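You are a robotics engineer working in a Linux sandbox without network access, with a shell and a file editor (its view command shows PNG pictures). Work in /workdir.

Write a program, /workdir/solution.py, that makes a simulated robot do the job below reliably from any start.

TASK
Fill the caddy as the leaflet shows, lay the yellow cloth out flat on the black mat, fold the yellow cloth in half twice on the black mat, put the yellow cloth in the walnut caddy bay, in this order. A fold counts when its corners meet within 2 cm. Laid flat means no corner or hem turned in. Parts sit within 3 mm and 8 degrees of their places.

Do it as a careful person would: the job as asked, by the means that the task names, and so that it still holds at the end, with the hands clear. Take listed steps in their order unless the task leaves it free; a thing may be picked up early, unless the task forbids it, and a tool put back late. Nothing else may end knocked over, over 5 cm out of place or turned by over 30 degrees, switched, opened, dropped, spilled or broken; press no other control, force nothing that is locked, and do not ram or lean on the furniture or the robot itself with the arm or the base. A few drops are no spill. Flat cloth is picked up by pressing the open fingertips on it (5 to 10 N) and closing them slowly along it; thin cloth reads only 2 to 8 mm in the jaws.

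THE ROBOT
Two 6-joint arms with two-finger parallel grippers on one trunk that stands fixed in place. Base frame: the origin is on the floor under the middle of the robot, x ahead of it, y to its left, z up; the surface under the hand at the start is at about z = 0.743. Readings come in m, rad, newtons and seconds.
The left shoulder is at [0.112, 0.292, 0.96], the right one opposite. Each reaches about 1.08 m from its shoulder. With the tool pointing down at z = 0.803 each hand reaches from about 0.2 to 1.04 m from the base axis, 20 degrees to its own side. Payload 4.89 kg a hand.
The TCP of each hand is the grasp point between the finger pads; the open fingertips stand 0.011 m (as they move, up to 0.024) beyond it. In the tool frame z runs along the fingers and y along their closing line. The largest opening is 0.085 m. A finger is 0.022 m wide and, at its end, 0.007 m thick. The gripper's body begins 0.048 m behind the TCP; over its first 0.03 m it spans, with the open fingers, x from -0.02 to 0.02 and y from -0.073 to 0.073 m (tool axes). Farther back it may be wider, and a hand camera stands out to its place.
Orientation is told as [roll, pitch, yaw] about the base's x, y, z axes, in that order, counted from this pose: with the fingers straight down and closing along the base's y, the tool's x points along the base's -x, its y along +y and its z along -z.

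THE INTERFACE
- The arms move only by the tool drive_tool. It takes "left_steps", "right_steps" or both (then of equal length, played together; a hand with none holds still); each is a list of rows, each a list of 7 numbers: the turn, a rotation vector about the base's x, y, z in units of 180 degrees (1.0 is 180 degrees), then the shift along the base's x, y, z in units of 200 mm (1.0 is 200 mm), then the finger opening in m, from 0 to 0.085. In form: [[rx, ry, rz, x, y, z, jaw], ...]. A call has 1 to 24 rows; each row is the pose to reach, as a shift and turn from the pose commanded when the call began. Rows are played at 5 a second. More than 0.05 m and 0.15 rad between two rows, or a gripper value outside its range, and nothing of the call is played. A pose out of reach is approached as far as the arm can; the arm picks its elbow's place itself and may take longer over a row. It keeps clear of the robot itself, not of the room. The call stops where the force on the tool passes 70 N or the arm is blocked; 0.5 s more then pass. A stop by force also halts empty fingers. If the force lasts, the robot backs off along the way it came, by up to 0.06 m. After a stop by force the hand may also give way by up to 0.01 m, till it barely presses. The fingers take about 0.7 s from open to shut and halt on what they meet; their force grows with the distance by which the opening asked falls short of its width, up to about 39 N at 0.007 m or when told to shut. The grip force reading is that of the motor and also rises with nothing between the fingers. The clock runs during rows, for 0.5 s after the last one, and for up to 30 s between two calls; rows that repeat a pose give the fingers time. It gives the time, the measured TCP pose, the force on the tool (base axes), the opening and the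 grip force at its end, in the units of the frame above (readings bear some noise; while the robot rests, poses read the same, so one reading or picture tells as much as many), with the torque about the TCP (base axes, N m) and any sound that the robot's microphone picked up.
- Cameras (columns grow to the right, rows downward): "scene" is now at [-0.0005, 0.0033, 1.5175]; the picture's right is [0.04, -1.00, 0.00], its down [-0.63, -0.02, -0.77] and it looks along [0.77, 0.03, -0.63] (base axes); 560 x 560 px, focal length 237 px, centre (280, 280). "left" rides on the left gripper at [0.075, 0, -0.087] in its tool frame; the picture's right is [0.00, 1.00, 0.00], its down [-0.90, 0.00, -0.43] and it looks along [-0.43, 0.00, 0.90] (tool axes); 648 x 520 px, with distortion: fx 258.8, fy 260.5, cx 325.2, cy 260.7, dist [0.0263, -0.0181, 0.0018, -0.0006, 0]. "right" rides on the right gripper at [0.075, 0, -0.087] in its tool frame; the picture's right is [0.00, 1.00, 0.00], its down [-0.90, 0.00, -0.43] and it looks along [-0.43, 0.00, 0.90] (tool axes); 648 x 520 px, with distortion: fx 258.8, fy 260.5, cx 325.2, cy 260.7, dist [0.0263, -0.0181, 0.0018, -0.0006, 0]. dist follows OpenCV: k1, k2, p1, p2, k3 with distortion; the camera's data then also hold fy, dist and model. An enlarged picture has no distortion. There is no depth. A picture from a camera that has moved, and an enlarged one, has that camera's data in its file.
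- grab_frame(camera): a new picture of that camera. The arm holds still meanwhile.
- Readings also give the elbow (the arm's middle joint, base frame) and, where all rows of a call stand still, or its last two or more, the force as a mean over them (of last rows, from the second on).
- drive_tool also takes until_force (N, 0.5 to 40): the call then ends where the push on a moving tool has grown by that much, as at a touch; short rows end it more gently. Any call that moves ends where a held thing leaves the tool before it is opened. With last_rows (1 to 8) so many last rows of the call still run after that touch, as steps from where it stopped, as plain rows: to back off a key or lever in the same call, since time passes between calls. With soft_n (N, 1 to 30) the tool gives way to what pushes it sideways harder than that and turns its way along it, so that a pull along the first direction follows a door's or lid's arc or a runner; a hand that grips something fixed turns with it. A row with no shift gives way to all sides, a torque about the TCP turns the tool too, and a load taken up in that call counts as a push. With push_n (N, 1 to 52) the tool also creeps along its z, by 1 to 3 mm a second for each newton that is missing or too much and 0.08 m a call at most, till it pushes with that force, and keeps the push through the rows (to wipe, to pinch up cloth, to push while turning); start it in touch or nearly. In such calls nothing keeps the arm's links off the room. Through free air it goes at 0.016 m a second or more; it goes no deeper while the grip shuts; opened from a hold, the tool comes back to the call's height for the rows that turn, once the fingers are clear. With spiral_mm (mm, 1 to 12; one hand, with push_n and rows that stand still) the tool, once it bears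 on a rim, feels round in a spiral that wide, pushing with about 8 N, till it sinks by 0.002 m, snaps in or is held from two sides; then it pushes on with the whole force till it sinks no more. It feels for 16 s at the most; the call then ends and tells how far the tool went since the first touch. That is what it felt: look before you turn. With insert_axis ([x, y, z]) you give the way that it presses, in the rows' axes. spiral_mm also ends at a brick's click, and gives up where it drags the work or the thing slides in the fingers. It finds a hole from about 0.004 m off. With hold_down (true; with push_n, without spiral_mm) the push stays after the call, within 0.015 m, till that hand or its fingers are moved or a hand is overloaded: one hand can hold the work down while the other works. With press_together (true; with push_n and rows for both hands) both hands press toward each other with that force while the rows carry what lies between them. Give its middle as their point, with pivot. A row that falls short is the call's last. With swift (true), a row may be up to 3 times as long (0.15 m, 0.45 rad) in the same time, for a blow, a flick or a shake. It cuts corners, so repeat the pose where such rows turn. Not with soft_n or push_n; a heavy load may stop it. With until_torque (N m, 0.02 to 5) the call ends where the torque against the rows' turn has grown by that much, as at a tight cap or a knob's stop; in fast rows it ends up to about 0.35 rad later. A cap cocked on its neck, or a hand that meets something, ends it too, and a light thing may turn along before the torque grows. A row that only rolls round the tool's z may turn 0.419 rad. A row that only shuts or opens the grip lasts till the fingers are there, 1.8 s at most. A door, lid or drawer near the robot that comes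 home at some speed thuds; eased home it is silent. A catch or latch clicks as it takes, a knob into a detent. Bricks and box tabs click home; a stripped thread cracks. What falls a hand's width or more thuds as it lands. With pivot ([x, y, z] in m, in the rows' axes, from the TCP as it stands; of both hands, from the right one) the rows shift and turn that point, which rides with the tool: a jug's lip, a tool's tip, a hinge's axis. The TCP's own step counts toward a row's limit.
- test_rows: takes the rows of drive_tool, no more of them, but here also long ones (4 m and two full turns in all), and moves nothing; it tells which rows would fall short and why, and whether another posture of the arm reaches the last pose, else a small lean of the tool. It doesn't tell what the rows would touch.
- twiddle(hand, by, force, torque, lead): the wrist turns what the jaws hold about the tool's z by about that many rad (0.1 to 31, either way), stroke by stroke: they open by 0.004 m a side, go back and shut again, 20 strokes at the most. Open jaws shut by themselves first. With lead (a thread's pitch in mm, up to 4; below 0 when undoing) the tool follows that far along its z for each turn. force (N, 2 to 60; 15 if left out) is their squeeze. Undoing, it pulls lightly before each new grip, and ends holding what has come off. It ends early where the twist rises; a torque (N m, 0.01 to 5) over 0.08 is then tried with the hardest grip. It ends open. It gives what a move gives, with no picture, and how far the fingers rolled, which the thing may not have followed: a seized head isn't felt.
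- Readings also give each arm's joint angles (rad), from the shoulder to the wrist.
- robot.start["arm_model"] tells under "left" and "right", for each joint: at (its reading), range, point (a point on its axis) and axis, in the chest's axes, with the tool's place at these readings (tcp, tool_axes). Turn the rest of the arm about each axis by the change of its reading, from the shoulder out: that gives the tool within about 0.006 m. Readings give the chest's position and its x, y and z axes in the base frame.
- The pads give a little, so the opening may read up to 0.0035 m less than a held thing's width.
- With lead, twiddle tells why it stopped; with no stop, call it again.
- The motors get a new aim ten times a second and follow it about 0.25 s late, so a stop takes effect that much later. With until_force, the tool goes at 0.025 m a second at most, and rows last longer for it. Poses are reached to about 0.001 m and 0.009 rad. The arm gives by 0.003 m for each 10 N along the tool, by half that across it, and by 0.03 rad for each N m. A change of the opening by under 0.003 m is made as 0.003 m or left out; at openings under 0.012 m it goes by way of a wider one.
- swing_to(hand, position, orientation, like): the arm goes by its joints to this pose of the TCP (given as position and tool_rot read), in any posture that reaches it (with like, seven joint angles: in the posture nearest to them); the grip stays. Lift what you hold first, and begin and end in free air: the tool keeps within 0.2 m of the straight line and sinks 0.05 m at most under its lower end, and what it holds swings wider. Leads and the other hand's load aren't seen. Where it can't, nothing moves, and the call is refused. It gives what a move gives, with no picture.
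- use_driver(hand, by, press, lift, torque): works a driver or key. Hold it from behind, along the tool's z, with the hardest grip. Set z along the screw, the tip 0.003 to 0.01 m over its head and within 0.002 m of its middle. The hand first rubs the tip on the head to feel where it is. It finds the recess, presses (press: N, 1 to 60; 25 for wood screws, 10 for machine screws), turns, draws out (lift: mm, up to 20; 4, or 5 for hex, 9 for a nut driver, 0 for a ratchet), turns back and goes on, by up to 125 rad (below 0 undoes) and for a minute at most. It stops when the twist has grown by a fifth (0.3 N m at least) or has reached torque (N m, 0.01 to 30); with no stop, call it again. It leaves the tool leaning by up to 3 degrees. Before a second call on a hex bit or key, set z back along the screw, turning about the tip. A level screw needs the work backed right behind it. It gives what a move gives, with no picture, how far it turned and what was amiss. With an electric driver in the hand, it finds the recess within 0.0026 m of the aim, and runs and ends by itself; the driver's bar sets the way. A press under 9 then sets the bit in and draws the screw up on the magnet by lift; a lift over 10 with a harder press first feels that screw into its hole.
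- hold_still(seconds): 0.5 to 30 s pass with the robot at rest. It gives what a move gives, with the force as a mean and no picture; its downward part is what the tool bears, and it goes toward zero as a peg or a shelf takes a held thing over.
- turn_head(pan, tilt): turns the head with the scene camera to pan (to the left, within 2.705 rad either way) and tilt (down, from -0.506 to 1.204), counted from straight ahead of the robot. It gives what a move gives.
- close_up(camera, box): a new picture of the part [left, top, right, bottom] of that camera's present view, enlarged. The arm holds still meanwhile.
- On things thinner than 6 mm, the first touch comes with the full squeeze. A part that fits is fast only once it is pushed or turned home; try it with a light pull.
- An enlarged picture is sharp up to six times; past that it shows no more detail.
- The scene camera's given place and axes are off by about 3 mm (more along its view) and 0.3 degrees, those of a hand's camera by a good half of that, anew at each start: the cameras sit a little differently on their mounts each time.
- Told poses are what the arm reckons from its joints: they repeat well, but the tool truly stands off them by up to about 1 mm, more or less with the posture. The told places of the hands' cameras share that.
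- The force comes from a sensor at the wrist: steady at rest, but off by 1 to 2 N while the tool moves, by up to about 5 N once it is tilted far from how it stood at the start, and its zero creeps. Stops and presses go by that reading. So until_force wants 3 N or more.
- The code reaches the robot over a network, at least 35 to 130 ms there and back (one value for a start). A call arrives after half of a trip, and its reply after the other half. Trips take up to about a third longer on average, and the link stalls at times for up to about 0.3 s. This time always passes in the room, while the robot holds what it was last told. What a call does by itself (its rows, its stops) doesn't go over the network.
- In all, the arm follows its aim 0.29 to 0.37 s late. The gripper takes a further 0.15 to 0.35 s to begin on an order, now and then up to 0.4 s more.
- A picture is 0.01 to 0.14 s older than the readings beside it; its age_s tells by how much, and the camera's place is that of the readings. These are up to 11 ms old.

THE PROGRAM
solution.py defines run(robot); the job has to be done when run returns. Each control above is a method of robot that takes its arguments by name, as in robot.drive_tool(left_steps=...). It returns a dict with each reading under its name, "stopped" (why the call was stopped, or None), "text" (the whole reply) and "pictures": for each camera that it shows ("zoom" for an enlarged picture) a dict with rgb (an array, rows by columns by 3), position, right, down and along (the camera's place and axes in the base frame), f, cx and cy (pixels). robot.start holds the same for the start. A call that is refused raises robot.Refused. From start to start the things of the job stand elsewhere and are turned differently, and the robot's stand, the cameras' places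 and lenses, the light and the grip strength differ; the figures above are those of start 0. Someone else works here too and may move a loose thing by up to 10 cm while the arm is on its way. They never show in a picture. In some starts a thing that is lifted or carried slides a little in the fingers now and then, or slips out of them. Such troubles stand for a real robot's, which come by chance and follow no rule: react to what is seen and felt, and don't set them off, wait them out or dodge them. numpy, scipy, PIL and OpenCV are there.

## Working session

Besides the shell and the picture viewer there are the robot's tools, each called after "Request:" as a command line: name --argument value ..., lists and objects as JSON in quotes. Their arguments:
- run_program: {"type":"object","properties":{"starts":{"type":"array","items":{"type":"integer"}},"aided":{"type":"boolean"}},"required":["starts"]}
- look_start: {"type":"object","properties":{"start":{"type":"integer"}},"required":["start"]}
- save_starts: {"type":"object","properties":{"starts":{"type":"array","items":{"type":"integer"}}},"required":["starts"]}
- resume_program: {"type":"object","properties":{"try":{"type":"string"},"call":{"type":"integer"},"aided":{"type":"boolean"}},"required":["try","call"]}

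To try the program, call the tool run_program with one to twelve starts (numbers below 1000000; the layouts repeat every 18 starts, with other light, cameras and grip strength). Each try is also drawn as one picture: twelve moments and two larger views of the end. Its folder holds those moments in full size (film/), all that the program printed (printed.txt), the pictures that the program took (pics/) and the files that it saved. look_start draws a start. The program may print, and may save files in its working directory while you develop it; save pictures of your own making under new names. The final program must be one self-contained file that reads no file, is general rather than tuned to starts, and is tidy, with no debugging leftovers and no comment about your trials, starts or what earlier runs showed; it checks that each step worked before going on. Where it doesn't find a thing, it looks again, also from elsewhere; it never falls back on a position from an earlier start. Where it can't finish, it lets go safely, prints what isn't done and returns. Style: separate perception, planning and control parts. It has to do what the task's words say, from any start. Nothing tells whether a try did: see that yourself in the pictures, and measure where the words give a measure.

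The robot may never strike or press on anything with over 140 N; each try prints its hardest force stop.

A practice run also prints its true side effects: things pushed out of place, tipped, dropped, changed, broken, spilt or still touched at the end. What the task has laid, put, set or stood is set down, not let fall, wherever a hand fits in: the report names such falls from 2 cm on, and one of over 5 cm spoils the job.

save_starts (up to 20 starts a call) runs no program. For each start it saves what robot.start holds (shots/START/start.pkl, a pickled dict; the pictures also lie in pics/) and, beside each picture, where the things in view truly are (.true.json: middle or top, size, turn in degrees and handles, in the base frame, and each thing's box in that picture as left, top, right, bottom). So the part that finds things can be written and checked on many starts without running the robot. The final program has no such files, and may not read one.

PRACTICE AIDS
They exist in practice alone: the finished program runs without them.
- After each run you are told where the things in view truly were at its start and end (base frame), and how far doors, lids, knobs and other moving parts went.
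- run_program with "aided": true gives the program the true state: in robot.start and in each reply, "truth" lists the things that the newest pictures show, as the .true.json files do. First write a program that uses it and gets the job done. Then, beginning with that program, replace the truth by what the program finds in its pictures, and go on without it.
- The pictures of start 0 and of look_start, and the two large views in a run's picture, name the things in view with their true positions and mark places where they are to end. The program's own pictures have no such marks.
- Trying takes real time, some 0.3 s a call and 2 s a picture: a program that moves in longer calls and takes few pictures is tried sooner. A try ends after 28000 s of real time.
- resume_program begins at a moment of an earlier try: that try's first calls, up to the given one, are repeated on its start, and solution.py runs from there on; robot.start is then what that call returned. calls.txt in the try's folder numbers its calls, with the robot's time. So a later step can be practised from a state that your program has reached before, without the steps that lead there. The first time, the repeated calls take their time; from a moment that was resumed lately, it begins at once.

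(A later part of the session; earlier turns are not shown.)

```bash
cd /workdir; cat src/a_geometry.py src/b1_kit.py
```

```text
import copy
import functools
import itertools
from dataclasses import dataclass, field, replace

import cv2
import numpy as np
from scipy import ndimage, optimize, spatial
from scipy.spatial.transform import Rotation

# =============================================================================
# Geometry: frames, cameras and the arms' reach
# =============================================================================

LEFT, RIGHT = "left", "right"
HANDS = (LEFT, RIGHT)
OUTWARD = {LEFT: 1.0, RIGHT: -1.0}
UP = np.array([0.0, 0.0, 1.0])
FINGERS_DOWN = np.diag([-1.0, 1.0, -1.0])
MAX_JAW = 0.085


def unit(v):
    v = np.asarray(v, float)
    return v / max(np.linalg.norm(v), 1e-12)


def dist(a, b):
    return float(np.linalg.norm(np.asarray(a, float) - np.asarray(b, float)))


def heading(angle):
    return np.array([np.cos(angle), np.sin(angle)])


def bearing(v):
    return float(np.arctan2(v[1], v[0]))


def across(v):
    """The plane vector v turned left by a right angle."""
    return np.array([-v[1], v[0]])


def wrap(angle, period=2 * np.pi):
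    return (angle + period / 2) % period - period / 2


def at_height(xy, z):
    return np.array([xy[0], xy[1], z], float)


def turn(rotvec):
    return cv2.Rodrigues(np.array(rotvec, float))[0]


def turn_z(angle):
    c, s = np.cos(angle), np.sin(angle)
    return np.array([[c, -s, 0.0], [s, c, 0.0], [0.0, 0.0, 1.0]])


def turn_between(a, b):
    """The shortest rotation that takes direction a to direction b."""
    axis = np.cross(a, b)
    return turn(unit(axis) * np.arctan2(np.linalg.norm(axis), np.dot(a, b)))


def tool_axes(yaw=0.0, lean=(0.0, 0.0)):
    """Tool axes: fingers down and turned by yaw, then pointed toward the plane vector lean by its length (rad)."""
    return turn([lean[1], -lean[0], 0.0]) @ turn_z(yaw) @ FINGERS_DOWN


def yaw_and_lean(axes):
    lean = unit(axes[:2, 2]) * np.arctan2(np.hypot(*axes[:2, 2]), -axes[2, 2])
    upright = turn([-lean[1], lean[0], 0.0]) @ axes @ FINGERS_DOWN
    return bearing(upright[:, 0]), lean


@dataclass
class Pose:
    """A place and three axes (columns) in the base frame."""
    p: np.ndarray
    axes: np.ndarray

    def __matmul__(self, other):
        return Pose(self.p + self.axes @ other.p, self.axes @ other.axes)

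    def inverse(self):
        return Pose(-self.axes.T @ self.p, self.axes.T)

    def shifted(self, shift):
        return Pose(self.p + shift, self.axes)

    def raised(self, height):
        return self.shifted(height * UP)

    def at_z(self, z):
        return Pose(at_height(self.p, z), self.axes)

    def to_base(self, points):
        return np.asarray(points) @ self.axes.T + self.p

    def to_local(self, points):
        return (np.asarray(points) - self.p) @ self.axes


def fingertip_reach(jaw):
    """How far the fingertips stand beyond the TCP at this opening."""
    return 0.024 - 0.057 + np.sqrt(0.057 ** 2 - (jaw / 2 - 0.006) ** 2)


class View:
    """A picture together with its camera."""

    def __init__(self, picture, camera):
        self.camera = camera
        self.gain = np.ones(3)
        self.hidden = None
        self.rgb = np.ascontiguousarray(picture["rgb"])
        axes = np.column_stack([picture[name] for name in ("right", "down", "along")])
        u, _, vt = np.linalg.svd(axes)
        self.pose = Pose(np.array(picture["position"], float), u @ vt)
        self.focal = np.array([picture["f"], picture.get("fy", picture["f"])], float)
        self.centre = np.array([picture["cx"], picture["cy"]], float) - 0.5
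        self.lens = np.array(picture.get("dist", np.zeros(5)), float)
        self.size = np.array(self.rgb.shape[1::-1])

    def _distort(self, xy):
        if not self.lens.any():
            return xy
        k1, k2, p1, p2, k3 = self.lens
        x, y = xy[..., 0], xy[..., 1]
        r2 = x * x + y * y
        capped = np.minimum(r2, 3.2)
        radial = 1 + capped * (k1 + capped * (k2 + capped * k3))
        return np.stack([x * radial + 2 * p1 * x * y + p2 * (capped + 2 * x * x),
                         y * radial + p1 * (capped + 2 * y * y) + 2 * p2 * x * y], -1)

    def project(self, points):
        local = self.pose.to_local(points)
        return self._distort(local[..., :2] / np.maximum(local[..., 2:], 1e-3)) * self.focal + self.centre

    def rays(self, pixels):
        target = (np.asarray(pixels, float) - self.centre) / self.focal
        xy = target
        for _ in range(6 if self.lens.any() else 0):
            xy = xy + target - self._distort(xy)
        return np.concatenate([xy, np.ones_like(xy[..., :1])], -1) @ self.pose.axes.T

    def on_plane(self, pixels, z):
        rays = self.rays(pixels)
        return self.pose.p + rays * (z - self.pose.p[2]) / np.minimum(rays[..., 2:], -1e-6)

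    def corrected(self, errors):
        """The same picture, with its camera moved by the mounting error given for it."""
        view = copy.copy(self)
        if self.camera in errors:
            view.pose = self.pose @ errors[self.camera]
        return view

    def hiding(self, mask):
        """The same view, with these pixels hidden too."""
        view = copy.copy(self)
        view.hidden = mask if self.hidden is None else self.hidden | mask
        return view

    def shades(self):
        return np.log(self.rgb.astype(np.float32) + 25)

    def shows(self, pixels, margin=0):
        """Which pixels lie inside the picture and are not hidden."""
        inside = np.all((pixels >= margin) & (pixels <= self.size - 1 - margin), -1)
        return inside if self.hidden is None else inside & (sample(self.hidden, pixels) == 0)


def sample(image, pixels):
    """Bilinear samples of an image at (column, row) places; zero outside it."""
    pixels = np.asarray(pixels, np.float32)
    flat = pixels.reshape(-1, 2)
    padded = np.concatenate([flat, np.zeros((1024 - len(flat) % 1024, 2), np.float32)]).reshape(-1, 1024, 2)
    values = cv2.remap(image, padded, None, cv2.INTER_LINEAR)
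    return values.reshape(-1, *image.shape[2:])[:len(flat)].reshape(*pixels.shape[:-1], *image.shape[2:])


class Grid:
    """A level map of the table: rows run along x, columns along y."""

    def __init__(self, low, high, step):
        self.low, self.step = np.array(low[:2], float), step
        self.shape = tuple(int(n) for n in np.ceil((np.array(high[:2]) - self.low) / step))

    @classmethod
    def around(cls, centre, half, step):
        return cls(np.asarray(centre[:2]) - half, np.asarray(centre[:2]) + half, step)

    def points(self, z):
        rows, columns = np.indices(self.shape)
        return np.stack([self.low[0] + rows * self.step, self.low[1] + columns * self.step, np.full(self.shape, z)], -1)

    def to_xy(self, pixels):
        return np.asarray(pixels, float)[..., ::-1] * self.step + self.low

    def to_pixels(self, xy):
        return ((np.asarray(xy, float)[..., :2] - self.low) / self.step)[..., ::-1]

    def rectify(self, view, image, z):
        return sample(image, view.project(self.points(z)))


class ArmModel:
    """Closed-form reach of one arm, with the lengths taken from the robot's own arm model."""

    def __init__(self, model, chest):
        points = np.array(model["point"]) + chest
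        tcp = np.array(model["tcp"]) + chest
        normal = unit(model["axis"][1])

        def in_plane(v):
            return float(np.linalg.norm(v - normal * (v @ normal)))

        self.base = points[0]
        self.upper, self.fore = in_plane(points[3] - points[1]), in_plane(points[4] - points[3])
        self.offset = float((tcp - self.base) @ normal)
        tool_z = np.array(model["tool_axes"])[2]
        self.hand = float((tcp - points[5]) @ tool_z)
        self.wrist = in_plane(tcp - self.hand * tool_z - points[5])
        self.roll_limit = model["range"][6][1] - 0.05

    def azimuth(self, point):
        reach = point[:2] - self.base[:2]
        return bearing(reach) - np.arcsin(np.clip(self.offset / np.linalg.norm(reach), -1, 1))

    def posture(self, pose):
        """The reach to spare (negative where the pose can't be taken) and the wrist's two joint centres."""
        centre = pose.p - self.hand * pose.axes[:, 2]
        azimuth = self.azimuth(centre)
        radial, normal = at_height(heading(azimuth), 0), at_height(heading(azimuth + np.pi / 2), 0)
        link = np.cross(pose.axes[:, 2], normal)
        if np.linalg.norm(link) < 0.3:
            return -1.0, centre, centre
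        link = unit(link)
        first = centre - self.wrist * link
        span = np.hypot((first - self.base) @ radial, first[2] - self.base[2])
        spare = min(self.upper + self.fore - 0.003 - span, span - 0.16)
        return (spare if abs(self.roll(pose)) < self.roll_limit else -1.0), centre, first - self.offset * normal

    def roll(self, pose):
        """The angle of the last joint, counted like a yaw."""
        normal = at_height(heading(self.azimuth(pose.p - self.hand * pose.axes[:, 2]) + np.pi / 2), 0)
        link = np.cross(pose.axes[:, 2], normal)
        return float(np.arctan2(-pose.axes[:, 1] @ link, -pose.axes[:, 0] @ link))

    def capsules(self, pose, jaw):
        """The forearm, the wrist and the hand as rows of two end points and a radius."""
        _, centre, first = self.posture(pose)
        normal = at_height(heading(self.azimuth(centre) + np.pi / 2), 0) * np.sign(self.offset)
        second = first + abs(self.offset) * normal
        span = max(dist(first, self.base), 1e-3)
        along = (span ** 2 + self.upper ** 2 - self.fore ** 2) / (2 * span)
        line = unit(first - self.base)
        elbow = self.base + line * along + unit(UP - line * line[2]) * np.sqrt(max(self.upper ** 2 - along ** 2, 0.0))
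        link = unit(centre - second)
        arm = [(elbow, elbow + 0.15 * normal, 0.062), (elbow, first, 0.043), (first - 0.015 * normal, second, 0.044),
               (second - 0.015 * link, centre, 0.044)]
        tip, half = fingertip_reach(jaw), jaw / 2 + 0.004
        hand = [((0, 0, -self.hand - 0.02), (0, 0, -0.1), 0.044), ((0.083, 0, -0.1), (0.04, 0, -0.13), 0.031),
                ((-0.045, 0, -0.1), (-0.045, 0, -0.145), 0.02), ((0, -0.04 - half / 3, -0.07), (0, 0.04 + half / 3, -0.07), 0.025),
                ((0, half, tip - 0.008), (0, half + 0.008, -0.06), 0.014), ((0, -half, tip - 0.008), (0, -half - 0.008, -0.06), 0.014)]
        return np.array([[*a, *b, r] for a, b, r in arm] + [[*pose.to_base(a), *pose.to_base(b), r] for a, b, r in hand])

    def spare(self, pose):
        return self.posture(pose)[0]

    def reaches(self, *poses):
        return all(self.spare(pose) > 0 for pose in poses)

    def leaning(self, point, yaw, lean=(0.0, 0.0), spare=0.01):
        """The pose at this point, leaning away from the shoulder no more than the reach asks."""
        outward = heading(self.azimuth(point))
        poses = [Pose(np.array(point, float), tool_axes(yaw, lean + outward * extra)) for extra in np.arange(0, 1.45, 0.05)]
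        return next((pose for pose in poses if self.spare(pose) > spare), max(poses, key=self.spare))

    def angles(self, pose):
        """Yaw and lean of a pose, with the yaw counted the way round that the wrist can go."""
        yaw, lean = yaw_and_lean(pose.axes)
        ahead = self.azimuth(pose.p - self.hand * pose.axes[:, 2]) + self.roll(pose)
        return np.array([ahead + wrap(yaw - ahead), *lean])

    def between(self, start, goal, count):
        """So many even steps from one pose to another."""
        first, last = self.angles(start), self.angles(goal)
        shares = np.arange(1, count + 1) / count
        return [Pose(start.p + share * (goal.p - start.p), tool_axes(yaw, lean))
                for share, (yaw, *lean) in zip(shares, first + shares[:, None] * (last - first))]

    def turning(self, start, goal):
        """The angle that the way between two poses would turn through at its fastest rate."""
        frames = [pose.axes for pose in [start, *self.between(start, goal, 6)]]
        return 6 * max(np.linalg.norm(cv2.Rodrigues(b @ a.T)[0]) for a, b in zip(frames, frames[1:]))


def capsule_gap(first, second):
    """The least gap between two sets of capsules."""
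    a, b = first[:, None, 0:3], second[None, :, 0:3]
    u, v = first[:, None, 3:6] - a, second[None, :, 3:6] - b
    uu, uv, vv, uw, vw = (np.sum(p * q, -1) for p, q in ((u, u), (u, v), (v, v), (u, a - b), (v, a - b)))
    s = np.clip((uv * vw - vv * uw) / np.maximum(uu * vv - uv ** 2, 1e-12), 0, 1)
    t = np.clip((uv * s + vw) / np.maximum(vv, 1e-12), 0, 1)
    s = np.clip((uv * t - uw) / np.maximum(uu, 1e-12), 0, 1)
    gaps = np.linalg.norm(a + s[..., None] * u - b - t[..., None] * v, axis=-1)
    return float(np.min(gaps - first[:, None, 6] - second[None, :, 6]))


def slab(x, stations):
    """Corners of a convex piece that spans +-x, from (z, y from, y to) stations."""
    return np.array([[sx * x, y, z] for z, *ys in stations for y in ys for sx in (-1, 1)])


def finger_pieces(jaw):
    """The fingers, their links and the palm as convex pieces in the tool frame."""
    tip, half = fingertip_reach(jaw), jaw / 2
    finger = [slab(0.011, [(tip, half, half + 0.007), (tip - 0.02, half, half + 0.009)]),
              slab(0.011, [(tip - 0.02, half, half + 0.009), (tip - 0.038, half, half + 0.014)]),
              slab(0.0195, [(tip - 0.039, half + 0.002, half + 0.015), (tip - 0.055, half - 0.004, half + 0.031),
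                            (-0.078, 0.006, 0.060 + 0.3 * half), (-0.095, 0.006, 0.045)])]
    palm = [slab(0.02, [(-0.048, -0.02, 0.02), (-0.09, -0.045, 0.045)])]
    return finger + [piece * (1, -1, 1) for piece in finger] + palm


def hand_pieces(jaw):
    """The whole hand with its camera as convex pieces in the tool frame."""
    ring = np.array([[*heading(a) * 0.043, z] for a in np.arange(8) * np.pi / 4 for z in (-0.072, -0.2)])
    camera = slab(0.021, [(-0.08, -0.018, 0.018), (-0.125, -0.018, 0.018)]) + (0.083, 0, 0)
    plug = slab(0.012, [(-0.095, -0.018, 0.018), (-0.15, -0.018, 0.018)]) - (0.05, 0, 0)
    return finger_pieces(jaw) + [ring, camera, plug]


# =============================================================================
# What the things of the job look like, and where the leaflet puts the parts
# =============================================================================

TABLE_Z = 0.740
MAT_Z = 0.743
MAT_SIDE = 0.37
CADDY_Z = 0.774
CADDY_SIZE = (0.324, 0.220)
HOLE_DEPTH = 0.016
BAY_Z = 0.746
BAY_CENTRE = (-0.056, 0.0)
BAY_SIZE = (0.196, 0.204)
LEAFLET_SIZE = (0.193, 0.42, 0.265)
PEN_SOCKET = (0.066, 0.0, 0.008)
CLOTH_SIDE = 0.30

# Colours are mixtures of (share, mean, spread) in redness, blueness and log brightness against the table nearby.
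MAT_DARKER = 0.5
GROUND = {
    "table": [(0.75, (0.0, 0.0, 0.0), (0.025, 0.02, 0.12)), (0.25, (0.05, -0.02, -0.25), (0.08, 0.04, 0.4))],
    "mat": [(0.8, (0.0, 0.0, -0.5), (0.016, 0.016, 0.11)), (0.2, (0.0, 0.0, -0.9), (0.03, 0.03, 0.45))],
}
PAINTS = {
    "amber": [(0.7, (0.45, -0.82, -0.44), (0.06, 0.2, 0.35)), (0.3, (0.22, -0.36, -0.4), (0.1, 0.13, 0.4))],
    "beech": [(1.0, (0.19, -0.32, 0.17), (0.04, 0.05, 0.25))],
    "black": [(0.8, (-0.03, 0.0, -0.8), (0.04, 0.04, 0.4)), (0.2, (-0.02, 0.01, 0.3), (0.04, 0.04, 0.45))],
    "blue": [(1.0, (-0.31, 0.44, -0.33), (0.11, 0.14, 0.35))],
    "cork": [(1.0, (0.25, -0.43, -0.07), (0.04, 0.06, 0.32))],
    "felt": [(1.0, (-0.05, -0.06, -0.4), (0.06, 0.05, 0.25))],
    "green": [(1.0, (-0.47, -0.28, 0.08), (0.11, 0.07, 0.28))],
    "lid": [(0.4, (-0.08, -0.24, 0.05), (0.09, 0.11, 0.25)), (0.4, (-0.37, -0.22, -0.25), (0.08, 0.05, 0.22)),
            (0.2, (-0.05, -0.01, 0.62), (0.05, 0.06, 0.3))],
    "mint": [(1.0, (-0.13, -0.12, 0.12), (0.04, 0.04, 0.3))],
    "olive": [(0.7, (-0.1, -0.45, -0.45), (0.06, 0.07, 0.27)), (0.3, (-0.16, -0.24, -0.43), (0.06, 0.08, 0.25))],
    "pine": [(1.0, (0.09, -0.26, 0.43), (0.04, 0.04, 0.25))],
    "umber": [(0.6, (0.15, -0.18, -1.1), (0.06, 0.05, 0.35)), (0.4, (0.03, -0.07, -0.5), (0.07, 0.04, 0.4))],
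    "white": [(0.55, (-0.03, -0.06, 0.3), (0.04, 0.04, 0.3)), (0.45, (0.04, -0.15, 0.25), (0.04, 0.04, 0.3))],
    "cloth": [(0.7, (0.19, -0.95, 0.4), (0.04, 0.07, 0.25)), (0.3, (0.18, -0.78, 0.0), (0.06, 0.17, 0.55))],
    "walnut": [(1.0, (0.2, -0.22, -0.25), (0.035, 0.04, 0.3))],
}


@dataclass(frozen=True)
class Kind:
    """A kind of thing that stands on the origin of its frame.

    profile: from the foot up, (height, size of the section there, paint of the band below), in mm; a round section
    has one size and a square one two. hold: the height at which it is gripped, and bite: how far the fingertips
    reach beyond that point.
    """
    name: str
    profile: tuple
    top: str
    hold: float = 0.0
    bite: float = 0.0

    @property
    def height(self):
        return self.profile[-1][0] / 1000

    @property
    def is_round(self):
        return len(self.profile[0][1]) == 1

    def size_at(self, height):
        heights, sizes = [row[0] for row in self.profile], np.array([row[1] for row in self.profile])
        return np.array([np.interp(height * 1000, heights, column) for column in sizes.T]) / 1000


OIL = Kind("oil bottle", ((0, (34,), "amber"), (23.5, (34,), "amber"), (56, (34,), "white"), (62, (34,), "amber"),
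                          (73, (18.5,), "amber"), (88, (18.5,), "black")), "black", 0.045, 0.015)
SOAP = Kind("soap bottle", ((0, (28,), "white"), (23, (28,), "white"), (48, (28,), "mint"), (54, (28,), "white"),
                            (66, (18,), "white"), (80, (18.4,), "green")), "green", 0.038, 0.015)
PEN = Kind("pen", ((0, (13,), "white"), (58, (13,), "white"), (58.1, (14,), "blue"), (88, (14,), "blue")), "blue", 0.070, 0.014)
CORK = Kind("cork block", ((0, (22, 50), "cork"), (46, (22, 50), "cork")), "cork", 0.033, 0.013)
TIN = Kind("wax tin", ((0, (44.5,), "olive"), (26, (44.5,), "olive"), (26.1, (45.6,), "olive"), (36, (45.6,), "olive")),
           "lid", 0.029, 0.010)
APPLICATOR = Kind("applicator", ((0, (35,), "felt"), (14, (35,), "felt"), (21, (35,), "beech"), (28, (20,), "beech"),
                                 (41, (25.4,), "beech"), (50, (21,), "beech")), "beech", 0.040, 0.012)
STICK = Kind("filler stick", ((0, (13, 13), "umber"), (52, (13, 13), "umber")), "umber", 0.038, 0.014)
HOLDER = Kind("pen holder", ((0, (170, 44), "pine"), (24, (170, 44), "pine")), "pine")


@dataclass(frozen=True)
class Hole:
    """A hole in the caddy's own frame (x toward its back), and the kind of part that belongs in it."""
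    kind: Kind
    centre: tuple
    size: tuple


HOLES = (  # in the order of the leaflet's steps
    Hole(OIL, (0.1281, 0.0764), (0.035,)),
    Hole(SOAP, (0.1300, 0.0202), (0.029,)),
    Hole(CORK, (0.1340, -0.0763), (0.023, 0.051)),
    Hole(PEN, (0.1340, -0.0280), (0.014,)),
    Hole(APPLICATOR, (0.0779, 0.0202), (0.036,)),
    Hole(TIN, (0.0779, 0.0775), (0.0455,)),
    Hole(STICK, (0.0739, -0.0241), (0.014, 0.014)),
    Hole(STICK, (0.0739, -0.0571), (0.014, 0.014)),
    Hole(STICK, (0.0739, -0.0901), (0.014, 0.014)),
)
```

```bash
cd /workdir; cat src/c_control.py src/d_survey.py
```

```text
# =============================================================================
# Control: moves, grips and pictures
# =============================================================================

ROW_TIME = 0.2
MAX_ROWS = 24
ARM_GAP = 0.008


class Rig:
    """The robot's controls in terms of absolute poses."""

    def __init__(self, robot):
        self.robot = robot
        self.reading = robot.start
        chest = np.array(self.reading["chest position"])
        self.arm = {hand: ArmModel(robot.start["arm_model"][hand], chest) for hand in HANDS}
        self.aim = {hand: self.pose(hand) for hand in HANDS}
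        self.jaw = {hand: min(self.width(hand), MAX_JAW) for hand in HANDS}
        self.lens = {camera: View(picture, camera) for camera, picture in robot.start["pictures"].items()}
        self.mount = {hand: self.pose(hand).inverse() @ self.lens[hand].pose for hand in HANDS}
        self.errors = {}
        self.gains = {camera: grey_gain(self.lens["scene"].rgb) for camera in self.lens}

    def pose(self, hand):
        axes = Rotation.from_euler("xyz", self.reading[hand + "_tool_rot"]).as_matrix() @ FINGERS_DOWN
        return Pose(np.array(self.reading[hand + "_position"], float), axes)

    def width(self, hand):
        return self.reading[hand + "_width"]

    def force(self, hand):
        return np.array(self.reading[hand + "_wrist_force"], float)

    def rest(self, seconds=0.5):
        self.reading = self.robot.hold_still(seconds=seconds)

    def play(self, rows, **options):
        """Plays {hand: [(pose, jaw), ...]}. Returns why it was stopped, or None."""
        if self.crowding(rows):
            return "the arms would meet"
        for first in range(0, len(next(iter(rows.values()))), MAX_ROWS):
            part = {hand: path[first:first + MAX_ROWS] for hand, path in rows.items()}
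            steps = {hand + "_steps": [self._row(hand, *row) for row in path] for hand, path in part.items()}
            self.reading = self.robot.drive_tool(**steps, **options)
            stopped = self.reading["stopped"]
            short = False
            for hand, path in part.items():
                aim, self.jaw[hand] = path[-1]
                miss = dist(aim.p, self.pose(hand).p)
                short |= miss > 0.015 and "push_n" not in options
                self.aim[hand] = self.pose(hand) if stopped or miss > 0.004 or "push_n" in options else aim
            if stopped or short:
                return stopped or "the arm fell short"
        return None

    def gap(self, row):
        """The gap between the arms with the hands of {hand: (pose, jaw)} there and any other where it is."""
        return capsule_gap(*(self.arm[hand].capsules(*row.get(hand, (self.aim[hand], self.jaw[hand]))) for hand in HANDS))

    def crowding(self, rows):
        """Whether these rows bring the arms too near each other."""
        least = min(ARM_GAP, self.gap({}) - 0.003)
        return any(self.gap(dict(zip(rows, row))) < least for row in zip(*rows.values()))

    def _row(self, hand, pose, jaw):
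        origin = self.aim[hand]
        rotvec = Rotation.from_matrix(pose.axes @ origin.axes.T).as_rotvec()
        return [float(x) for x in (*rotvec / np.pi, *(pose.p - origin.p) / 0.2, np.clip(jaw, 0.0, MAX_JAW))]

    def rows_through(self, ways, speed, spin):
        """Rows that lead each hand through its poses; the hands pass their n-th poses together."""
        rows = {hand: [self.aim[hand]] for hand in ways}
        for stage in zip(*ways.values()):
            legs = [(self.arm[hand], rows[hand][-1], goal) for hand, goal in zip(ways, stage)]
            seconds = max(max(dist(a.p, b.p) / speed, arm.turning(a, b) / spin) for arm, a, b in legs)
            for hand, (arm, a, b) in zip(ways, legs):
                rows[hand] += arm.between(a, b, max(1, int(np.ceil(seconds / ROW_TIME - 1e-6))))
        return {hand: path[1:] for hand, path in rows.items()}

    def move(self, ways, jaw=None, speed=0.22, spin=0.65, settle=0, **options):
        """Moves {hand: pose or list of poses}. Returns why it was stopped, or None."""
        ways = {hand: way if isinstance(way, list) else [way] for hand, way in ways.items()}
        rows = self.rows_through(ways, speed, spin)
        jaws = {hand: self.jaw[hand] if jaw is None else jaw for hand in ways}
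        return self.play({hand: [(pose, jaws[hand]) for pose in path + path[-1:] * settle]
                          for hand, path in rows.items()}, **options)

    def trim(self, hand, pose, tolerance=0.0004):
        """Takes out what is left between the measured pose and this one."""
        for _ in range(3):
            if dist(self.pose(hand).p, pose.p) < tolerance:
                break
            self.aim[hand] = self.pose(hand)
            self.move({hand: pose}, settle=1)

    def set_jaws(self, hands, jaw, rows=2):
        return self.play({hand: [(self.aim[hand], jaw)] * rows for hand in hands})

    def _view(self, picture, camera):
        view = View(picture, camera).corrected(self.errors)
        view.gain = self.gains[camera]
        if camera in HANDS:
            view.hidden = own_hand_mask(view, self.pose(camera), self.width(camera))
        return view

    def look(self, camera):
        return self._view(self.robot.grab_frame(camera=camera)["pictures"][camera], camera)

    def lens_at(self, camera, tool=None):
        """The camera's whole view as it stands, or as it would with its hand at this pose."""
        lens = copy.copy(self.lens[camera])
        if camera in HANDS:
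            lens.pose = (tool or self.pose(camera)) @ self.mount[camera]
        return lens.corrected(self.errors)

    def zoom(self, camera, points, margin=0.0):
        """An enlarged picture that holds these points of the base frame, as far as the camera sees them."""
        lens = self.lens_at(camera)
        pixels = np.clip(lens.project(points).reshape(-1, 2), 0, lens.size)
        half = np.max((np.ptp(pixels, axis=0) / 2 + margin) / lens.size).clip(1 / 12, 0.45) * lens.size
        centre = np.clip((pixels.min(0) + pixels.max(0)) / 2, half, lens.size - half)
        box = [int(n) for n in (*centre - half, *centre + half)]
        return self._view(self.robot.close_up(camera=camera, box=box)["pictures"]["zoom"], camera)

    def turn_head(self, pan, tilt):
        self.reading = self.robot.turn_head(pan=pan, tilt=tilt)
        self.lens["scene"] = View(self.robot.grab_frame(camera="scene")["pictures"]["scene"], "scene")


# =============================================================================
# The job, first stage: finding the fixed things and calibrating the cameras
# =============================================================================

TRAVEL_Z = 0.92


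class Unfinished(Exception):
    """A step could not be done."""


@dataclass
class Bench:
    """The level poses of the things that stay where they are."""
    mat: Pose
    caddy: Pose
    leaflet: Pose


def rest_pose(hand):
    """A pose beside the work, out of the scene camera's way."""
    return Pose(np.array([0.48, 0.5 * OUTWARD[hand], 1.06]), tool_axes())


def risen(rig, hand, z):
    """The hand's pose raised to at least this height."""
    here = rig.aim[hand]
    return rig.arm[hand].leaning(at_height(here.p, max(here.p[2], z)), *yaw_and_lean(here.axes), spare=0.003)


def step_aside(rig, *hands):
    hands = [hand for hand in hands if dist(rig.aim[hand].p, rest_pose(hand).p) > 0.01]
    if hands:
        rig.move({hand: [risen(rig, hand, TRAVEL_Z), rest_pose(hand)] for hand in hands}, speed=0.24)


def balance_on_mat(view, mat):
    """The gains that make the mat grey in this picture."""
    pixels = view.project(mat.to_base(Grid.around((0, 0), MAT_SIDE / 2 - 0.02, 0.01).points(MAT_Z)))
    return grey_gain(sample(view.rgb.astype(np.float32), pixels[view.shows(pixels)]))


def find_bench(rig):
    """Finds mat, caddy and leaflet with the scene camera, turning the head if one of them is not seen."""
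    pan, tilt = rig.reading["head pan, tilt"]
    for glance in (None, (0.0, 0.8), (0.3, 0.7), (-0.3, 0.7), (0.0, 1.0), (pan, tilt)):
        if glance:
            rig.turn_head(*glance)
        view = rig.zoom("scene", corners_of((0.8, 0.0), (0.9, 1.0), TABLE_Z))
        mat = find_mat(view)
        if mat is None:
            continue
        view.gain = rig.gains["scene"] = balance_on_mat(view, mat)
        caddy, leaflet = find_caddy(view), find_leaflet(view, mat)
        if caddy is not None and leaflet is not None:
            return Bench(mat, caddy, leaflet)
    raise Unfinished("the mat, the caddy or the leaflet was not found")


def calibrate(rig, bench):
    """Looks at the caddy's holes and the mat's edges from all round, and fits the cameras' mounts to that."""
    holes = bench.caddy.to_base([0.06, 0.0, CADDY_Z + 0.11])
    corner = bench.mat.to_base([-0.06, 0.06, MAT_Z + 0.25])
    whole_caddy = bench.caddy.to_base(corners_of((0, 0), CADDY_SIZE, CADDY_Z))
    whole_mat = bench.mat.to_base(corners_of((0, 0), (MAT_SIDE, MAT_SIDE), MAT_Z))
    scene = rig.zoom("scene", np.vstack([whole_caddy, whole_mat]), margin=6)
    views = {"mat": [scene], "caddy": [scene]}
    for yaw in (-2.2, -0.9, 0.0, 0.9, 2.2):
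        rig.move({RIGHT: rig.arm[RIGHT].leaning(holes, yaw), LEFT: rig.arm[LEFT].leaning(corner, yaw - 0.4)}, settle=2)
        views["caddy"].append(rig.zoom(RIGHT, whole_caddy, margin=10))
        views["mat"].append(rig.zoom(LEFT, whole_mat, margin=10))
    rig.move({RIGHT: rig.arm[RIGHT].leaning(bench.mat.to_base([-0.04, -0.1, MAT_Z + 0.28]), 0.0),
              LEFT: rest_pose(LEFT)}, settle=2)
    both = rig.zoom(RIGHT, np.vstack([whole_caddy, whole_mat]))
    sightings = [(view, "mat", *mat_outline(bench.mat, view.pose.p)) for view in views["mat"] + [both]]
    sightings += [(view, "caddy", *caddy_outline(HOLES)) for view in views["caddy"] + [both]]
    poses, rig.errors, shares = adjust(sightings, *first_fit(sightings, {"mat": bench.mat, "caddy": bench.caddy}))
    bench.mat, bench.caddy = poses["mat"], poses["caddy"]
    rig.gains[LEFT] = balance_on_mat(views["mat"][3], bench.mat)
    rig.gains[RIGHT] = balance_on_mat(both, bench.mat)
    return shares


def set_up(rig):
    """Finds the fixed things, with the cameras calibrated on them."""
    for _ in range(3):
        step_aside(rig, *HANDS)
        rig.errors = {}
        bench = find_bench(rig)
        shares = calibrate(rig, bench)
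        note('calibrated', shares=np.round(shares, 2))
        if np.median(shares) > 0.8:
            step_aside(rig, *HANDS)
            behind = bench.mat.to_base(corners_of((0.3, -0.03), (0.4, 0.8), TABLE_Z))
            bench.leaflet = find_leaflet(rig.zoom("scene", behind), bench.mat) or bench.leaflet
            note('bench', mat=bench.mat.p, caddy=bench.caddy.p, leaflet=bench.leaflet.p, yaw=np.degrees(bearing(bench.leaflet.axes[:, 0])))
            return bench
    raise Unfinished("the cameras could not be calibrated on the mat and the caddy")
```

```bash
cd /workdir; cat src/b4_cloth.py src/b9z_plan_cloth.py src/f_cloth.py
```

```text
# =============================================================================
# Perception: the cloth
# =============================================================================

def cloth_mask(view):
    """Where a picture shows the yellow cloth."""
    red, blue, _ = colours(view)
    mask = ((blue < -0.42) & (red > 0.03) & (red < 0.1 - 0.28 * blue) & (red < 0.33)).astype(np.uint8)
    return cv2.morphologyEx(mask, cv2.MORPH_CLOSE, np.ones((5, 5), np.uint8))


def weave(view):
    """The cloth's fine mottle at even contrast, the part of the picture where it counts, and the cloth's mask."""
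    mask = cloth_mask(view) * (1 if view.hidden is None else 1 - view.hidden)
    inner = cv2.erode(mask, np.ones((5, 5), np.uint8)).astype(np.float32)

    def blur(image, sigma):
        return cv2.GaussianBlur(image * inner, (0, 0), sigma) / (cv2.GaussianBlur(inner, (0, 0), sigma) + 1e-4)

    light = view.shades[..., :2].mean(2)
    mottle = blur(light, 0.7) - blur(light, 2.5)
    return np.dstack([inner * mottle / np.sqrt(blur(mottle ** 2, 3.0) + 1e-5), inner, mask.astype(np.float32)])


def largest_patch(mask):
    count, labels, stats, _ = cv2.connectedComponentsWithStats(mask.astype(np.uint8))
    return labels == (1 + np.argmax(stats[1:, cv2.CC_STAT_AREA]) if count > 1 else -1)


def disc(radius):
    return cv2.getStructuringElement(cv2.MORPH_ELLIPSE, (2 * radius + 1,) * 2)


class Relief:
    """The cloth from above, matched between two pictures: where it lies, and how high above the ground."""

    def __init__(self, views, bench, centre, half):
        self.views, self.grid = views, Grid.around(centre, half, 0.0015)
        feet = self.grid.points(0.0)
        self.ground = ground_z(bench, feet[..., :2])
        levels = TABLE_Z + np.concatenate([np.arange(-0.001, 0.02, 0.001), np.arange(0.02, 0.075, 0.0018)])
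        weaves = [weave(view) for view in views]
        scores = np.array([self._match(weaves, z) for z in levels])
        sure = scores.max(0) > 0.45
        self.mask = largest_patch(ndimage.binary_fill_holes(cv2.morphologyEx(
            cv2.morphologyEx(sure.astype(np.uint8), cv2.MORPH_OPEN, disc(1)), cv2.MORPH_CLOSE, disc(4))))
        nearest = ndimage.distance_transform_edt(~sure, return_distances=False, return_indices=True)
        top = ndimage.median_filter(levels[scores.argmax(0)][tuple(nearest)], 5)
        self.height = np.where(self.mask, top - self.ground, 0.0).astype(np.float32)
        self.doubtful = self.mask & ~sure
        self.seen = np.all([view.shows(view.project(self.grid.points(MAT_Z)), 3) for view in views], axis=0)
        contours, _ = cv2.findContours(self.mask.astype(np.uint8), cv2.RETR_EXTERNAL, cv2.CHAIN_APPROX_NONE)
        self.outline = even_loop(self.grid.to_xy(contours[0][:, 0]), 0.002) if contours else np.zeros((0, 2))

    def _match(self, weaves, z):
        coarse = Grid(self.grid.low, self.grid.low + self.grid.step * (np.array(self.grid.shape) + 8), self.grid.step * 8)
        cells = np.float32(np.indices(self.grid.shape)[::-1].transpose(1, 2, 0) / 8)
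        first, second = (sample(image, cv2.remap(np.float32(view.project(coarse.points(z))), cells, None, cv2.INTER_LINEAR))
                         for view, image in zip(self.views, weaves))
        both = first[..., 1] * second[..., 1]
        sums = cv2.GaussianBlur(np.dstack([first[..., 0] * second[..., 0], first[..., 0] ** 2 * both, second[..., 0] ** 2 * both]),
                                (0, 0), 3.0)
        likeness = sums[..., 0] / np.sqrt(sums[..., 1] * sums[..., 2] + 0.001)
        return np.where(np.minimum(first[..., 2], second[..., 2]) > 0.5, likeness, -1.0).astype(np.float32)

    @property
    def area(self):
        return float(self.mask.sum()) * self.grid.step ** 2

    @property
    def middle(self):
        return self.grid.to_xy(ndimage.center_of_mass(self.mask)[::-1])

    def at(self, image, xy):
        return sample(image.astype(np.float32), self.grid.to_pixels(xy))

    def heights(self, xy):
        """The cloth's heights at those of these places that it covers."""
        inside = self.at(self.mask, xy) > 0.99
        return self.at(self.height, xy)[inside] if inside.any() else np.zeros(1)


def even_loop(points, step):
    """A closed line, smoothed and marked at even steps, running counterclockwise."""
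    points = ndimage.gaussian_filter1d(points, 1.2, axis=0, mode="wrap")
    points = points if cv2.contourArea(np.float32(points), oriented=True) > 0 else points[::-1]
    loop = np.vstack([points, points[:1]])
    marks = np.concatenate([[0.0], np.cumsum(np.linalg.norm(np.diff(loop, axis=0), axis=1))])
    return np.column_stack([np.interp(np.arange(0, marks[-1], step), marks, column) for column in loop.T])


@dataclass
class Corner:
    """A point that sticks out of the cloth's outline, its two edges, and how unlike a free flat corner it is."""
    tip: np.ndarray
    edges: np.ndarray
    angle: float
    height: float
    flaw: float

    @property
    def inward(self):
        return unit(self.edges.sum(0))


def find_corners(relief):
    """The corners of the cloth's outline, the cleanest first."""
    outline, reach = relief.outline, 22
    if len(outline) < 4 * reach:
        return []
    sharpness = sum(np.sum((np.roll(outline, k, 0) + np.roll(outline, -k, 0) - 2 * outline) * inward_normals(outline), 1) / k
                    for k in (5, 10, 18))
    corners = []
    for index in np.flatnonzero((sharpness == ndimage.maximum_filter1d(sharpness, 21, mode="wrap")) & (sharpness > 0.003)):
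        tip = outline[index]
        sides = [outline[(index + way * np.arange(3, reach)) % len(outline)] for way in (1, -1)]
        edges = np.array([unit(side[-6:].mean(0) - side[:3].mean(0)) for side in sides])
        crooked = max(np.abs((side - side.mean(0)) @ across(edge)).max() for side, edge in zip(sides, edges))
        angle = (bearing(edges[1]) - bearing(edges[0])) % (2 * np.pi)
        steps = np.arange(0.003, 0.045, 0.003)
        wedge = tip + np.array([a * edges[0] + b * edges[1] for a in steps for b in steps if a + b < 0.055])
        if angle > 2.6 or relief.at(relief.seen, tip + np.array([heading(a) * 0.012 for a in range(6)])).min() < 0.5:
            continue
        heights = relief.heights(wedge)
        height = float(np.percentile(heights, 80))
        blunt = max(np.abs((tip - side.mean(0)) @ across(edge)) for side, edge in zip(sides, edges))
        flaw = abs(angle - np.pi / 2) / 0.4 + crooked / 0.004 + blunt / 0.006 + max(0.0, height - 0.003) / 0.006
        corners.append(Corner(tip, edges, float(angle), height, float(flaw)))
    return sorted(corners, key=lambda corner: corner.flaw)


def inward_normals(outline):
    tangents = np.roll(outline, -4, 0) - np.roll(outline, 4, 0)
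    return tangents[:, ::-1] * (-1, 1) / np.maximum(np.linalg.norm(tangents, axis=1, keepdims=True), 1e-9)


# =============================================================================
# Planning: pinching and carrying the cloth
# =============================================================================

PINCH_JAW = 0.042
FINGER_WIDTH, FINGER_THICKNESS = 0.022, 0.007


@dataclass
class Pinch:
    """Where to pinch the cloth up: the jaws close along closing, and the corner's diagonal runs along inward."""
    spot: np.ndarray
    closing: np.ndarray
    inward: np.ndarray
    ground: float
    top: float
    flaw: float
    jaw: float = PINCH_JAW


def footprints(spot, closing, jaw, margin):
    """Points under each of the two fingertips."""
    offsets = [[side * depth * closing + width * across(closing)
                for depth in (jaw / 2, jaw / 2 + FINGER_THICKNESS + margin)
                for width in (-FINGER_WIDTH / 2 - margin, 0.0, FINGER_WIDTH / 2 + margin)] for side in (-1, 1)]
    return np.asarray(spot)[..., None, None, :] + np.array(offsets)


def pinches_at(corner, relief, jaw=PINCH_JAW):
    """Pinches across either edge of a corner or along its diagonal, as near its tip as both fingertips are on cloth."""
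    spots = Grid.around(corner.tip, 0.06, 0.0015).points(0.0)[..., :2].reshape(-1, 2)
    pinches = []
    for closing, penalty in ((across(corner.edges[0]), 0.0), (-across(corner.edges[1]), 0.0), (corner.inward, 1.0)):
        covered = relief.at(relief.mask, footprints(spots, closing, jaw, 0.0015)).min((1, 2)) > 0.5
        if covered.any():
            depth = np.where(covered, np.linalg.norm(spots - corner.tip - closing * jaw / 2, axis=1), np.inf)
            spot = spots[np.argmin(depth)]
            under = footprints(spot, closing, jaw, 0.0)
            heights, grounds = relief.at(relief.height, under), relief.at(relief.ground, under)
            flaw = penalty + depth.min() / 0.02 + heights.mean(1).max() / 0.015 + np.ptp(grounds) / 0.002
            pinches.append(Pinch(spot, closing, corner.inward, grounds.max(), heights.max(), corner.flaw + flaw, jaw))
    return pinches


def fingertip_pose(arm, spot, z, yaw, jaw):
    """The pose with both fingertips down at a spot, leaning about the closing line as far as the reach asks."""
    side = heading(yaw) * np.sign(heading(yaw) @ heading(arm.azimuth(at_height(spot, z))))
    for lean in np.arange(0.0, 0.65, 0.05):
        axes = tool_axes(yaw, side * lean)
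        pose = Pose(at_height(spot, z + FINGER_WIDTH / 2 * np.sin(lean)) - axes[:, 2] * fingertip_reach(jaw), axes)
        if arm.spare(pose) > 0.004 and arm.spare(pose.raised(0.04)) > 0.002:
            return pose
    return None


@dataclass
class Hold:
    """A hand's hold on the cloth: its pose at the pinch, and its yaw less the bearing of the corner's diagonal."""
    hand: str
    pinch: Pinch
    pose: Pose
    twist: float
    cost: float


def holds_for(hand, arm, pinches, obstacles):
    """The ways in which a hand can make these pinches, the best first."""
    found = []
    for pinch, side in itertools.product(pinches, (-1, 1)):
        yaw = bearing(pinch.closing) + side * np.pi / 2
        pose = fingertip_pose(arm, pinch.spot, pinch.ground, yaw, pinch.jaw)
        if pose is not None and room(arm, hand_body(pinch.jaw), pose, obstacles) > 0.004:
            twist = yaw - bearing(pinch.inward)
            camera_inward = max(0.0, OUTWARD[hand] * np.sin(twist - OUTWARD[hand] * np.pi / 2))
            found.append(Hold(hand, pinch, pose, twist, pinch.flaw + 3 * strain(arm, pose) + 0.5 * camera_inward))
    return sorted(found, key=lambda hold: hold.cost)


def trailing(hand, way, spread=np.pi / 4):
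    """The bearing of a held corner's diagonal while the cloth is laid toward way (+1: ahead, -1: back) by both hands."""
    return bearing([-way * np.cos(spread), -OUTWARD[hand] * np.sin(spread)])


def pair_poses(arms, centre, line, span, z, yaws):
    """Both hands a span apart with their fingertips at height z; line is the bearing from the right to the left one."""
    poses = {}
    for hand in HANDS:
        tips = at_height(np.asarray(centre[:2]) + heading(line) * OUTWARD[hand] * span / 2, z)
        poses[hand] = over_fingertips(arms[hand], tips, yaws[hand])
    return poses


def over_fingertips(arm, tips, yaw, lean=(0.0, 0.0)):
    """The pose with the shut fingertips at this point, leaning away from the shoulder no more than the reach asks."""
    outward = heading(arm.azimuth(tips))
    frames = (tool_axes(yaw, lean + outward * extra) for extra in np.arange(0.0, 1.2, 0.04))
    poses = [Pose(tips - axes[:, 2] * fingertip_reach(0.0), axes) for axes in frames]
    return next((pose for pose in poses if arm.spare(pose) > 0.006), max(poses, key=arm.spare))


def fingertips(pose):
    return pose.to_base([0.0, 0.0, fingertip_reach(0.0)])


def raising_path(arms, poses, centre, z):
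    """Brings two hands from these poses up and side by side, without pulling the cloth between them."""
    left, right = (fingertips(poses[hand])[:2] for hand in HANDS)
    line, span = bearing(left - right), dist(left, right)
    yaws = {hand: arms[hand].angles(poses[hand])[0] for hand in HANDS}
    swing = wrap(np.pi / 2 - line)
    return [pair_poses(arms, (left + right) / 2 * (1 - share) + centre[:2] * share, line + swing * share, span - 0.003,
                       MAT_Z + 0.06 + (z - MAT_Z - 0.06) * height, {hand: yaws[hand] + swing * share for hand in HANDS})
            for share, height in ((0.0, 0.0), (0.15, 0.35), (0.4, 0.65), (0.7, 0.9), (1.0, 1.0))]


def path_is_clear(arms, path, obstacles):
    """Whether both hands can follow a path of pose pairs, clear of the things and each other, and without unwinding."""
    for before, poses in zip(path[:1] + path, path):
        if capsule_gap(*(arms[hand].capsules(poses[hand], 0.0) for hand in HANDS)) < ARM_GAP + 0.004:
            return False
        for hand, arm in arms.items():
            unwinds = abs(arm.angles(poses[hand])[0] - arm.angles(before[hand])[0]) > np.pi
            if unwinds or room(arm, hand_body(0.0), poses[hand], obstacles) < 0.004:
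                return False
    return True


def plan_pair(arms, options, mat, obstacles):
    """The best two holds for laying the cloth, among {hand: [Hold]}, and the way in which to lay it; or None."""
    plans = []
    for left, right, way in itertools.product(options[LEFT], options[RIGHT], (-1, 1)):
        line = fingertips(left.pose)[:2] - fingertips(right.pose)[:2]
        swing = wrap(np.pi / 2 - bearing(line))
        if np.linalg.norm(line) < 0.1 or abs(swing) > 1.9:
            continue
        turns = [wrap(trailing(hold.hand, way) + hold.twist - yaw_and_lean(hold.pose.axes)[0] - swing) for hold in (left, right)]
        cost = left.cost + right.cost + 0.8 * abs(swing) + 1.2 * np.abs(turns).sum() + 60 * max(0.0, np.linalg.norm(line) - 0.27)
        plans.append((cost, {LEFT: left, RIGHT: right}, way))
    for cost, holds, way in sorted(plans, key=lambda plan: plan[0])[:60]:
        poses = {hand: hold.pose for hand, hold in holds.items()}
        if capsule_gap(*(arms[hand].capsules(poses[hand], PINCH_JAW) for hand in HANDS)) < ARM_GAP + 0.004:
            continue
        turned = pair_poses(arms, mat.p, np.pi / 2, 0.24, HANG_Z, {h: trailing(h, way) + holds[h].twist for h in HANDS})
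        if path_is_clear(arms, [poses, *raising_path(arms, poses, mat.p, HANG_Z), turned], obstacles):
            return cost, holds, way
    return None


HANG_Z = MAT_Z + CLOTH_SIDE - 0.01


# =============================================================================
# The job, third stage: laying the cloth out flat
# =============================================================================

def gaze(rig, hand, spot, lean, distance):
    """The pose from which a hand's camera looks past its fingers at a spot on the mat."""
    axes = tool_axes(-OUTWARD[hand] * np.pi / 2, lean)
    eye = at_height(spot, MAT_Z) - distance * axes @ unit([-0.12, 0.0, 1.0])
    return Pose(eye - axes @ rig.mount[hand].p, axes)


def scan(rig, world, hand, spot, half=0.24, distance=0.46):
    """The relief of the cloth round a spot, from two pictures of a free hand's camera."""
    arm = rig.arm[hand]
    outward = heading(arm.azimuth(at_height(spot, MAT_Z)))
    for extra in np.arange(0.0, 0.9, 0.04):
        poses = [gaze(rig, hand, spot, outward * extra + (side * 0.13, 0.0), distance) for side in (1, -1)]
        if arm.reaches(*poses) and all(rig.gap({hand: (pose, MAX_JAW)}) > 0.03 for pose in poses):
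            break
    views = []
    for pose in sorted(poses, key=lambda pose: dist(pose.p, rig.aim[hand].p)):
        rig.move({hand: [risen(rig, hand, TRAVEL_Z), pose]}, jaw=MAX_JAW, speed=0.24, spin=0.72, settle=2)
        views.append(rig.zoom(hand, corners_of(spot[:2], (1.7 * half, 1.7 * half), MAT_Z)))
    return Relief(views, world.bench, spot, half)


def locate_cloth(rig, world):
    """The middle of the cloth as the scene camera sees it."""
    step_aside(rig, *HANDS)
    table = world.bench.mat.to_base(corners_of((0.1, 0.0), (0.7, 1.25), TABLE_Z))
    view = rig.zoom("scene", table)
    patch = largest_patch(cloth_mask(view) & silhouette(view, level_pose(0, 0, 0), [table], grow=15))
    if patch.sum() < 150:
        raise Unfinished("the cloth was not found")
    return view.on_plane(np.argwhere(patch)[:, ::-1], MAT_Z + 0.01).mean(0)[:2]


def has_cloth(rig, hand):
    return rig.width(hand) > 0.0007


def pinch_up(rig, holds):
    """Presses the open fingertips on the cloth and closes them along it. Returns whether all these hands got it."""
    for hold in holds:
        hand, jaw = hold.hand, hold.pinch.jaw
        over = rig.arm[hand].leaning(at_height(hold.pose.p, TRAVEL_Z - 0.03), *yaw_and_lean(hold.pose.axes), spare=0.003)
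        if rig.move({hand: [risen(rig, hand, TRAVEL_Z - 0.03), over, hold.pose.raised(hold.pinch.top + 0.012)]}, jaw=jaw):
            return False
    for hold in holds:
        hand, jaw = hold.hand, hold.pinch.jaw
        rig.move({hand: hold.pose.raised(-0.01)}, speed=0.025, until_force=4)
        rig.play({hand: [(rig.aim[hand], opening) for opening in (jaw, jaw, *np.linspace(jaw, 0, 7)[1:], 0, 0)]}, push_n=7)
        note('pinch', hand=hand, w=rig.width(hand), dz=round((rig.pose(hand).p[2] - hold.pose.p[2]) * 1000, 1), flaw=round(hold.pinch.flaw, 1))
    rig.move({hold.hand: rig.aim[hold.hand].raised(0.03) for hold in holds}, speed=0.1)
    return all(has_cloth(rig, hold.hand) for hold in holds)


def release(rig, *hands):
    """Lets the cloth go and lifts these hands clear."""
    rig.set_jaws(hands, PINCH_JAW, rows=3)
    rig.move({hand: risen(rig, hand, rig.aim[hand].p[2] + 0.07) for hand in hands}, speed=0.15)


def follow(rig, path, **options):
    return rig.move({hand: [poses[hand] for poses in path] for hand in path[0]}, **options)


def drag_out(rig, world, hold):
    """Lets the cloth hang from one hand and draws it out over the mat, toward that hand's side."""
    hand, mat, arm = hold.hand, world.bench.mat, rig.arm[hold.hand]
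    tail, head = (mat.to_base([x, y * OUTWARD[hand], 0.0])[:2] for x, y in ((0.05, -0.15), (-0.1, 0.2)))
    yaw = bearing(tail - head) + hold.twist
    start = over_fingertips(arm, at_height(fingertips(rig.aim[hand]), MAT_Z + 0.3), yaw_and_lean(rig.aim[hand].axes)[0])
    path = [over_fingertips(arm, at_height(tail + share * (head - tail), MAT_Z + z), yaw)
            for share, z in ((0.0, 0.42), (0.05, 0.38), (0.55, 0.19), (1.0, 0.07))]
    step_aside(rig, *(other for other in HANDS if other != hand))
    rig.move({hand: [start, path[0]]}, speed=0.22, settle=2)
    rig.move({hand: path[1:]}, speed=0.16)
    return tail + 0.3 * (head - tail)


def stretch(rig):
    """Draws the hands apart till the cloth between them is taut. Returns their span."""
    line = unit(rig.aim[LEFT].p - rig.aim[RIGHT].p) * (1, 1, 0)
    room_left = (CLOTH_SIDE * 1.42 - hands_span(rig)) / 2
    rig.move({hand: rig.aim[hand].shifted(line * OUTWARD[hand] * room_left) for hand in HANDS}, speed=0.025, until_force=3.5)
    return hands_span(rig)


def hands_span(rig):
    return dist(*(fingertips(rig.pose(hand)) for hand in HANDS))


def lay(rig, world, holds, way):
    """Lifts the cloth by two holds, stretches it and draws it down over the mat. Returns the span held."""
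    mat, arms = world.bench.mat, rig.arm
    follow(rig, raising_path(arms, rig.aim, mat.p, HANG_Z), speed=0.2)
    span = stretch(rig) if all(has_cloth(rig, hand) for hand in HANDS) else hands_span(rig)
    spread = np.pi / 4 if span < CLOTH_SIDE else 1.2
    yaws = {hand: trailing(hand, way, spread) + holds[hand].twist for hand in HANDS}

    def poses(x, z):
        return pair_poses(arms, mat.to_base([way * x, max(0.0, span / 2 - 0.16), 0.0]), np.pi / 2, span, MAT_Z + z, yaws)

    span -= 0.015
    follow(rig, [poses(0.0, HANG_Z - MAT_Z)])
    if all(has_cloth(rig, hand) for hand in HANDS):
        span = stretch(rig) - 0.004
    note('stretched', span=span, w=[rig.width(h) for h in HANDS], way=way, look=rig)
    follow(rig, [poses(-0.17, 0.29)], speed=0.15, settle=2)
    follow(rig, [poses(x, z) for x, z in ((-0.15, 0.26), (-0.02, 0.13), (0.075, 0.04), (0.1, 0.025), (0.102, 0.01))], speed=0.12)
    return span


def spread_out(rig, world):
    mat, obstacles = world.bench.mat, world.obstacles()
    anchor, spot = None, locate_cloth(rig, world)
    for _ in range(10):
        free = [hand for hand in HANDS if anchor is None or hand != anchor.hand]
        viewer = min(free, key=lambda hand: dist(rig.arm[hand].base[:2], spot))
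        step_aside(rig, *(hand for hand in free if hand != viewer))
        relief = scan(rig, world, viewer, spot)
        corners = find_corners(relief)
        if anchor is not None:
            corners = [corner for corner in corners if dist(corner.tip, rig.aim[anchor.hand].p[:2]) > 0.15]
        pinches = [pinch for corner in corners[:5] for pinch in pinches_at(corner, relief)]
        options = {hand: holds_for(hand, rig.arm[hand], pinches, obstacles) for hand in free}
        if anchor is not None:
            options[anchor.hand] = [replace(anchor, pose=rig.aim[anchor.hand], cost=0.0)]
        good = {hand: [hold for hold in found if hold.pinch.flaw < 5.0 or anchor] for hand, found in options.items()}
        plan = plan_pair(rig.arm, good, mat, obstacles) if anchor is None or anchor.pinch.flaw < 5.0 else None
        chosen = [hold for hand, hold in plan[1].items() if hand in free] if plan else sorted(
            (hold for hand in free for hold in options[hand] if rig.gap({hand: (hold.pose, PINCH_JAW)}) > 0.015), key=lambda h: h.cost)[:1]
        note('relief', relief=relief, corners=corners, pinches=[hold.pinch for hold in chosen], cost=plan and plan[0])
        if anchor is None and relief.area > 0.9 * CLOTH_SIDE ** 2:
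            return
        step_aside(rig, *(hand for hand in free if hand not in [hold.hand for hold in chosen]))
        if not chosen or not pinch_up(rig, chosen):
            release(rig, *free)
            continue
        if plan:
            span = lay(rig, world, plan[1], plan[2])
            keep = span > CLOTH_SIDE and min(plan[1].values(), key=lambda hold: hold.pinch.flaw)
            anchor, spot = keep or None, mat.p[:2]
            release(rig, *(hand for hand in HANDS if not keep or hand != keep.hand))
        else:
            if anchor is not None:
                release(rig, anchor.hand)
            anchor = chosen[0]
            spot = drag_out(rig, world, anchor)
```

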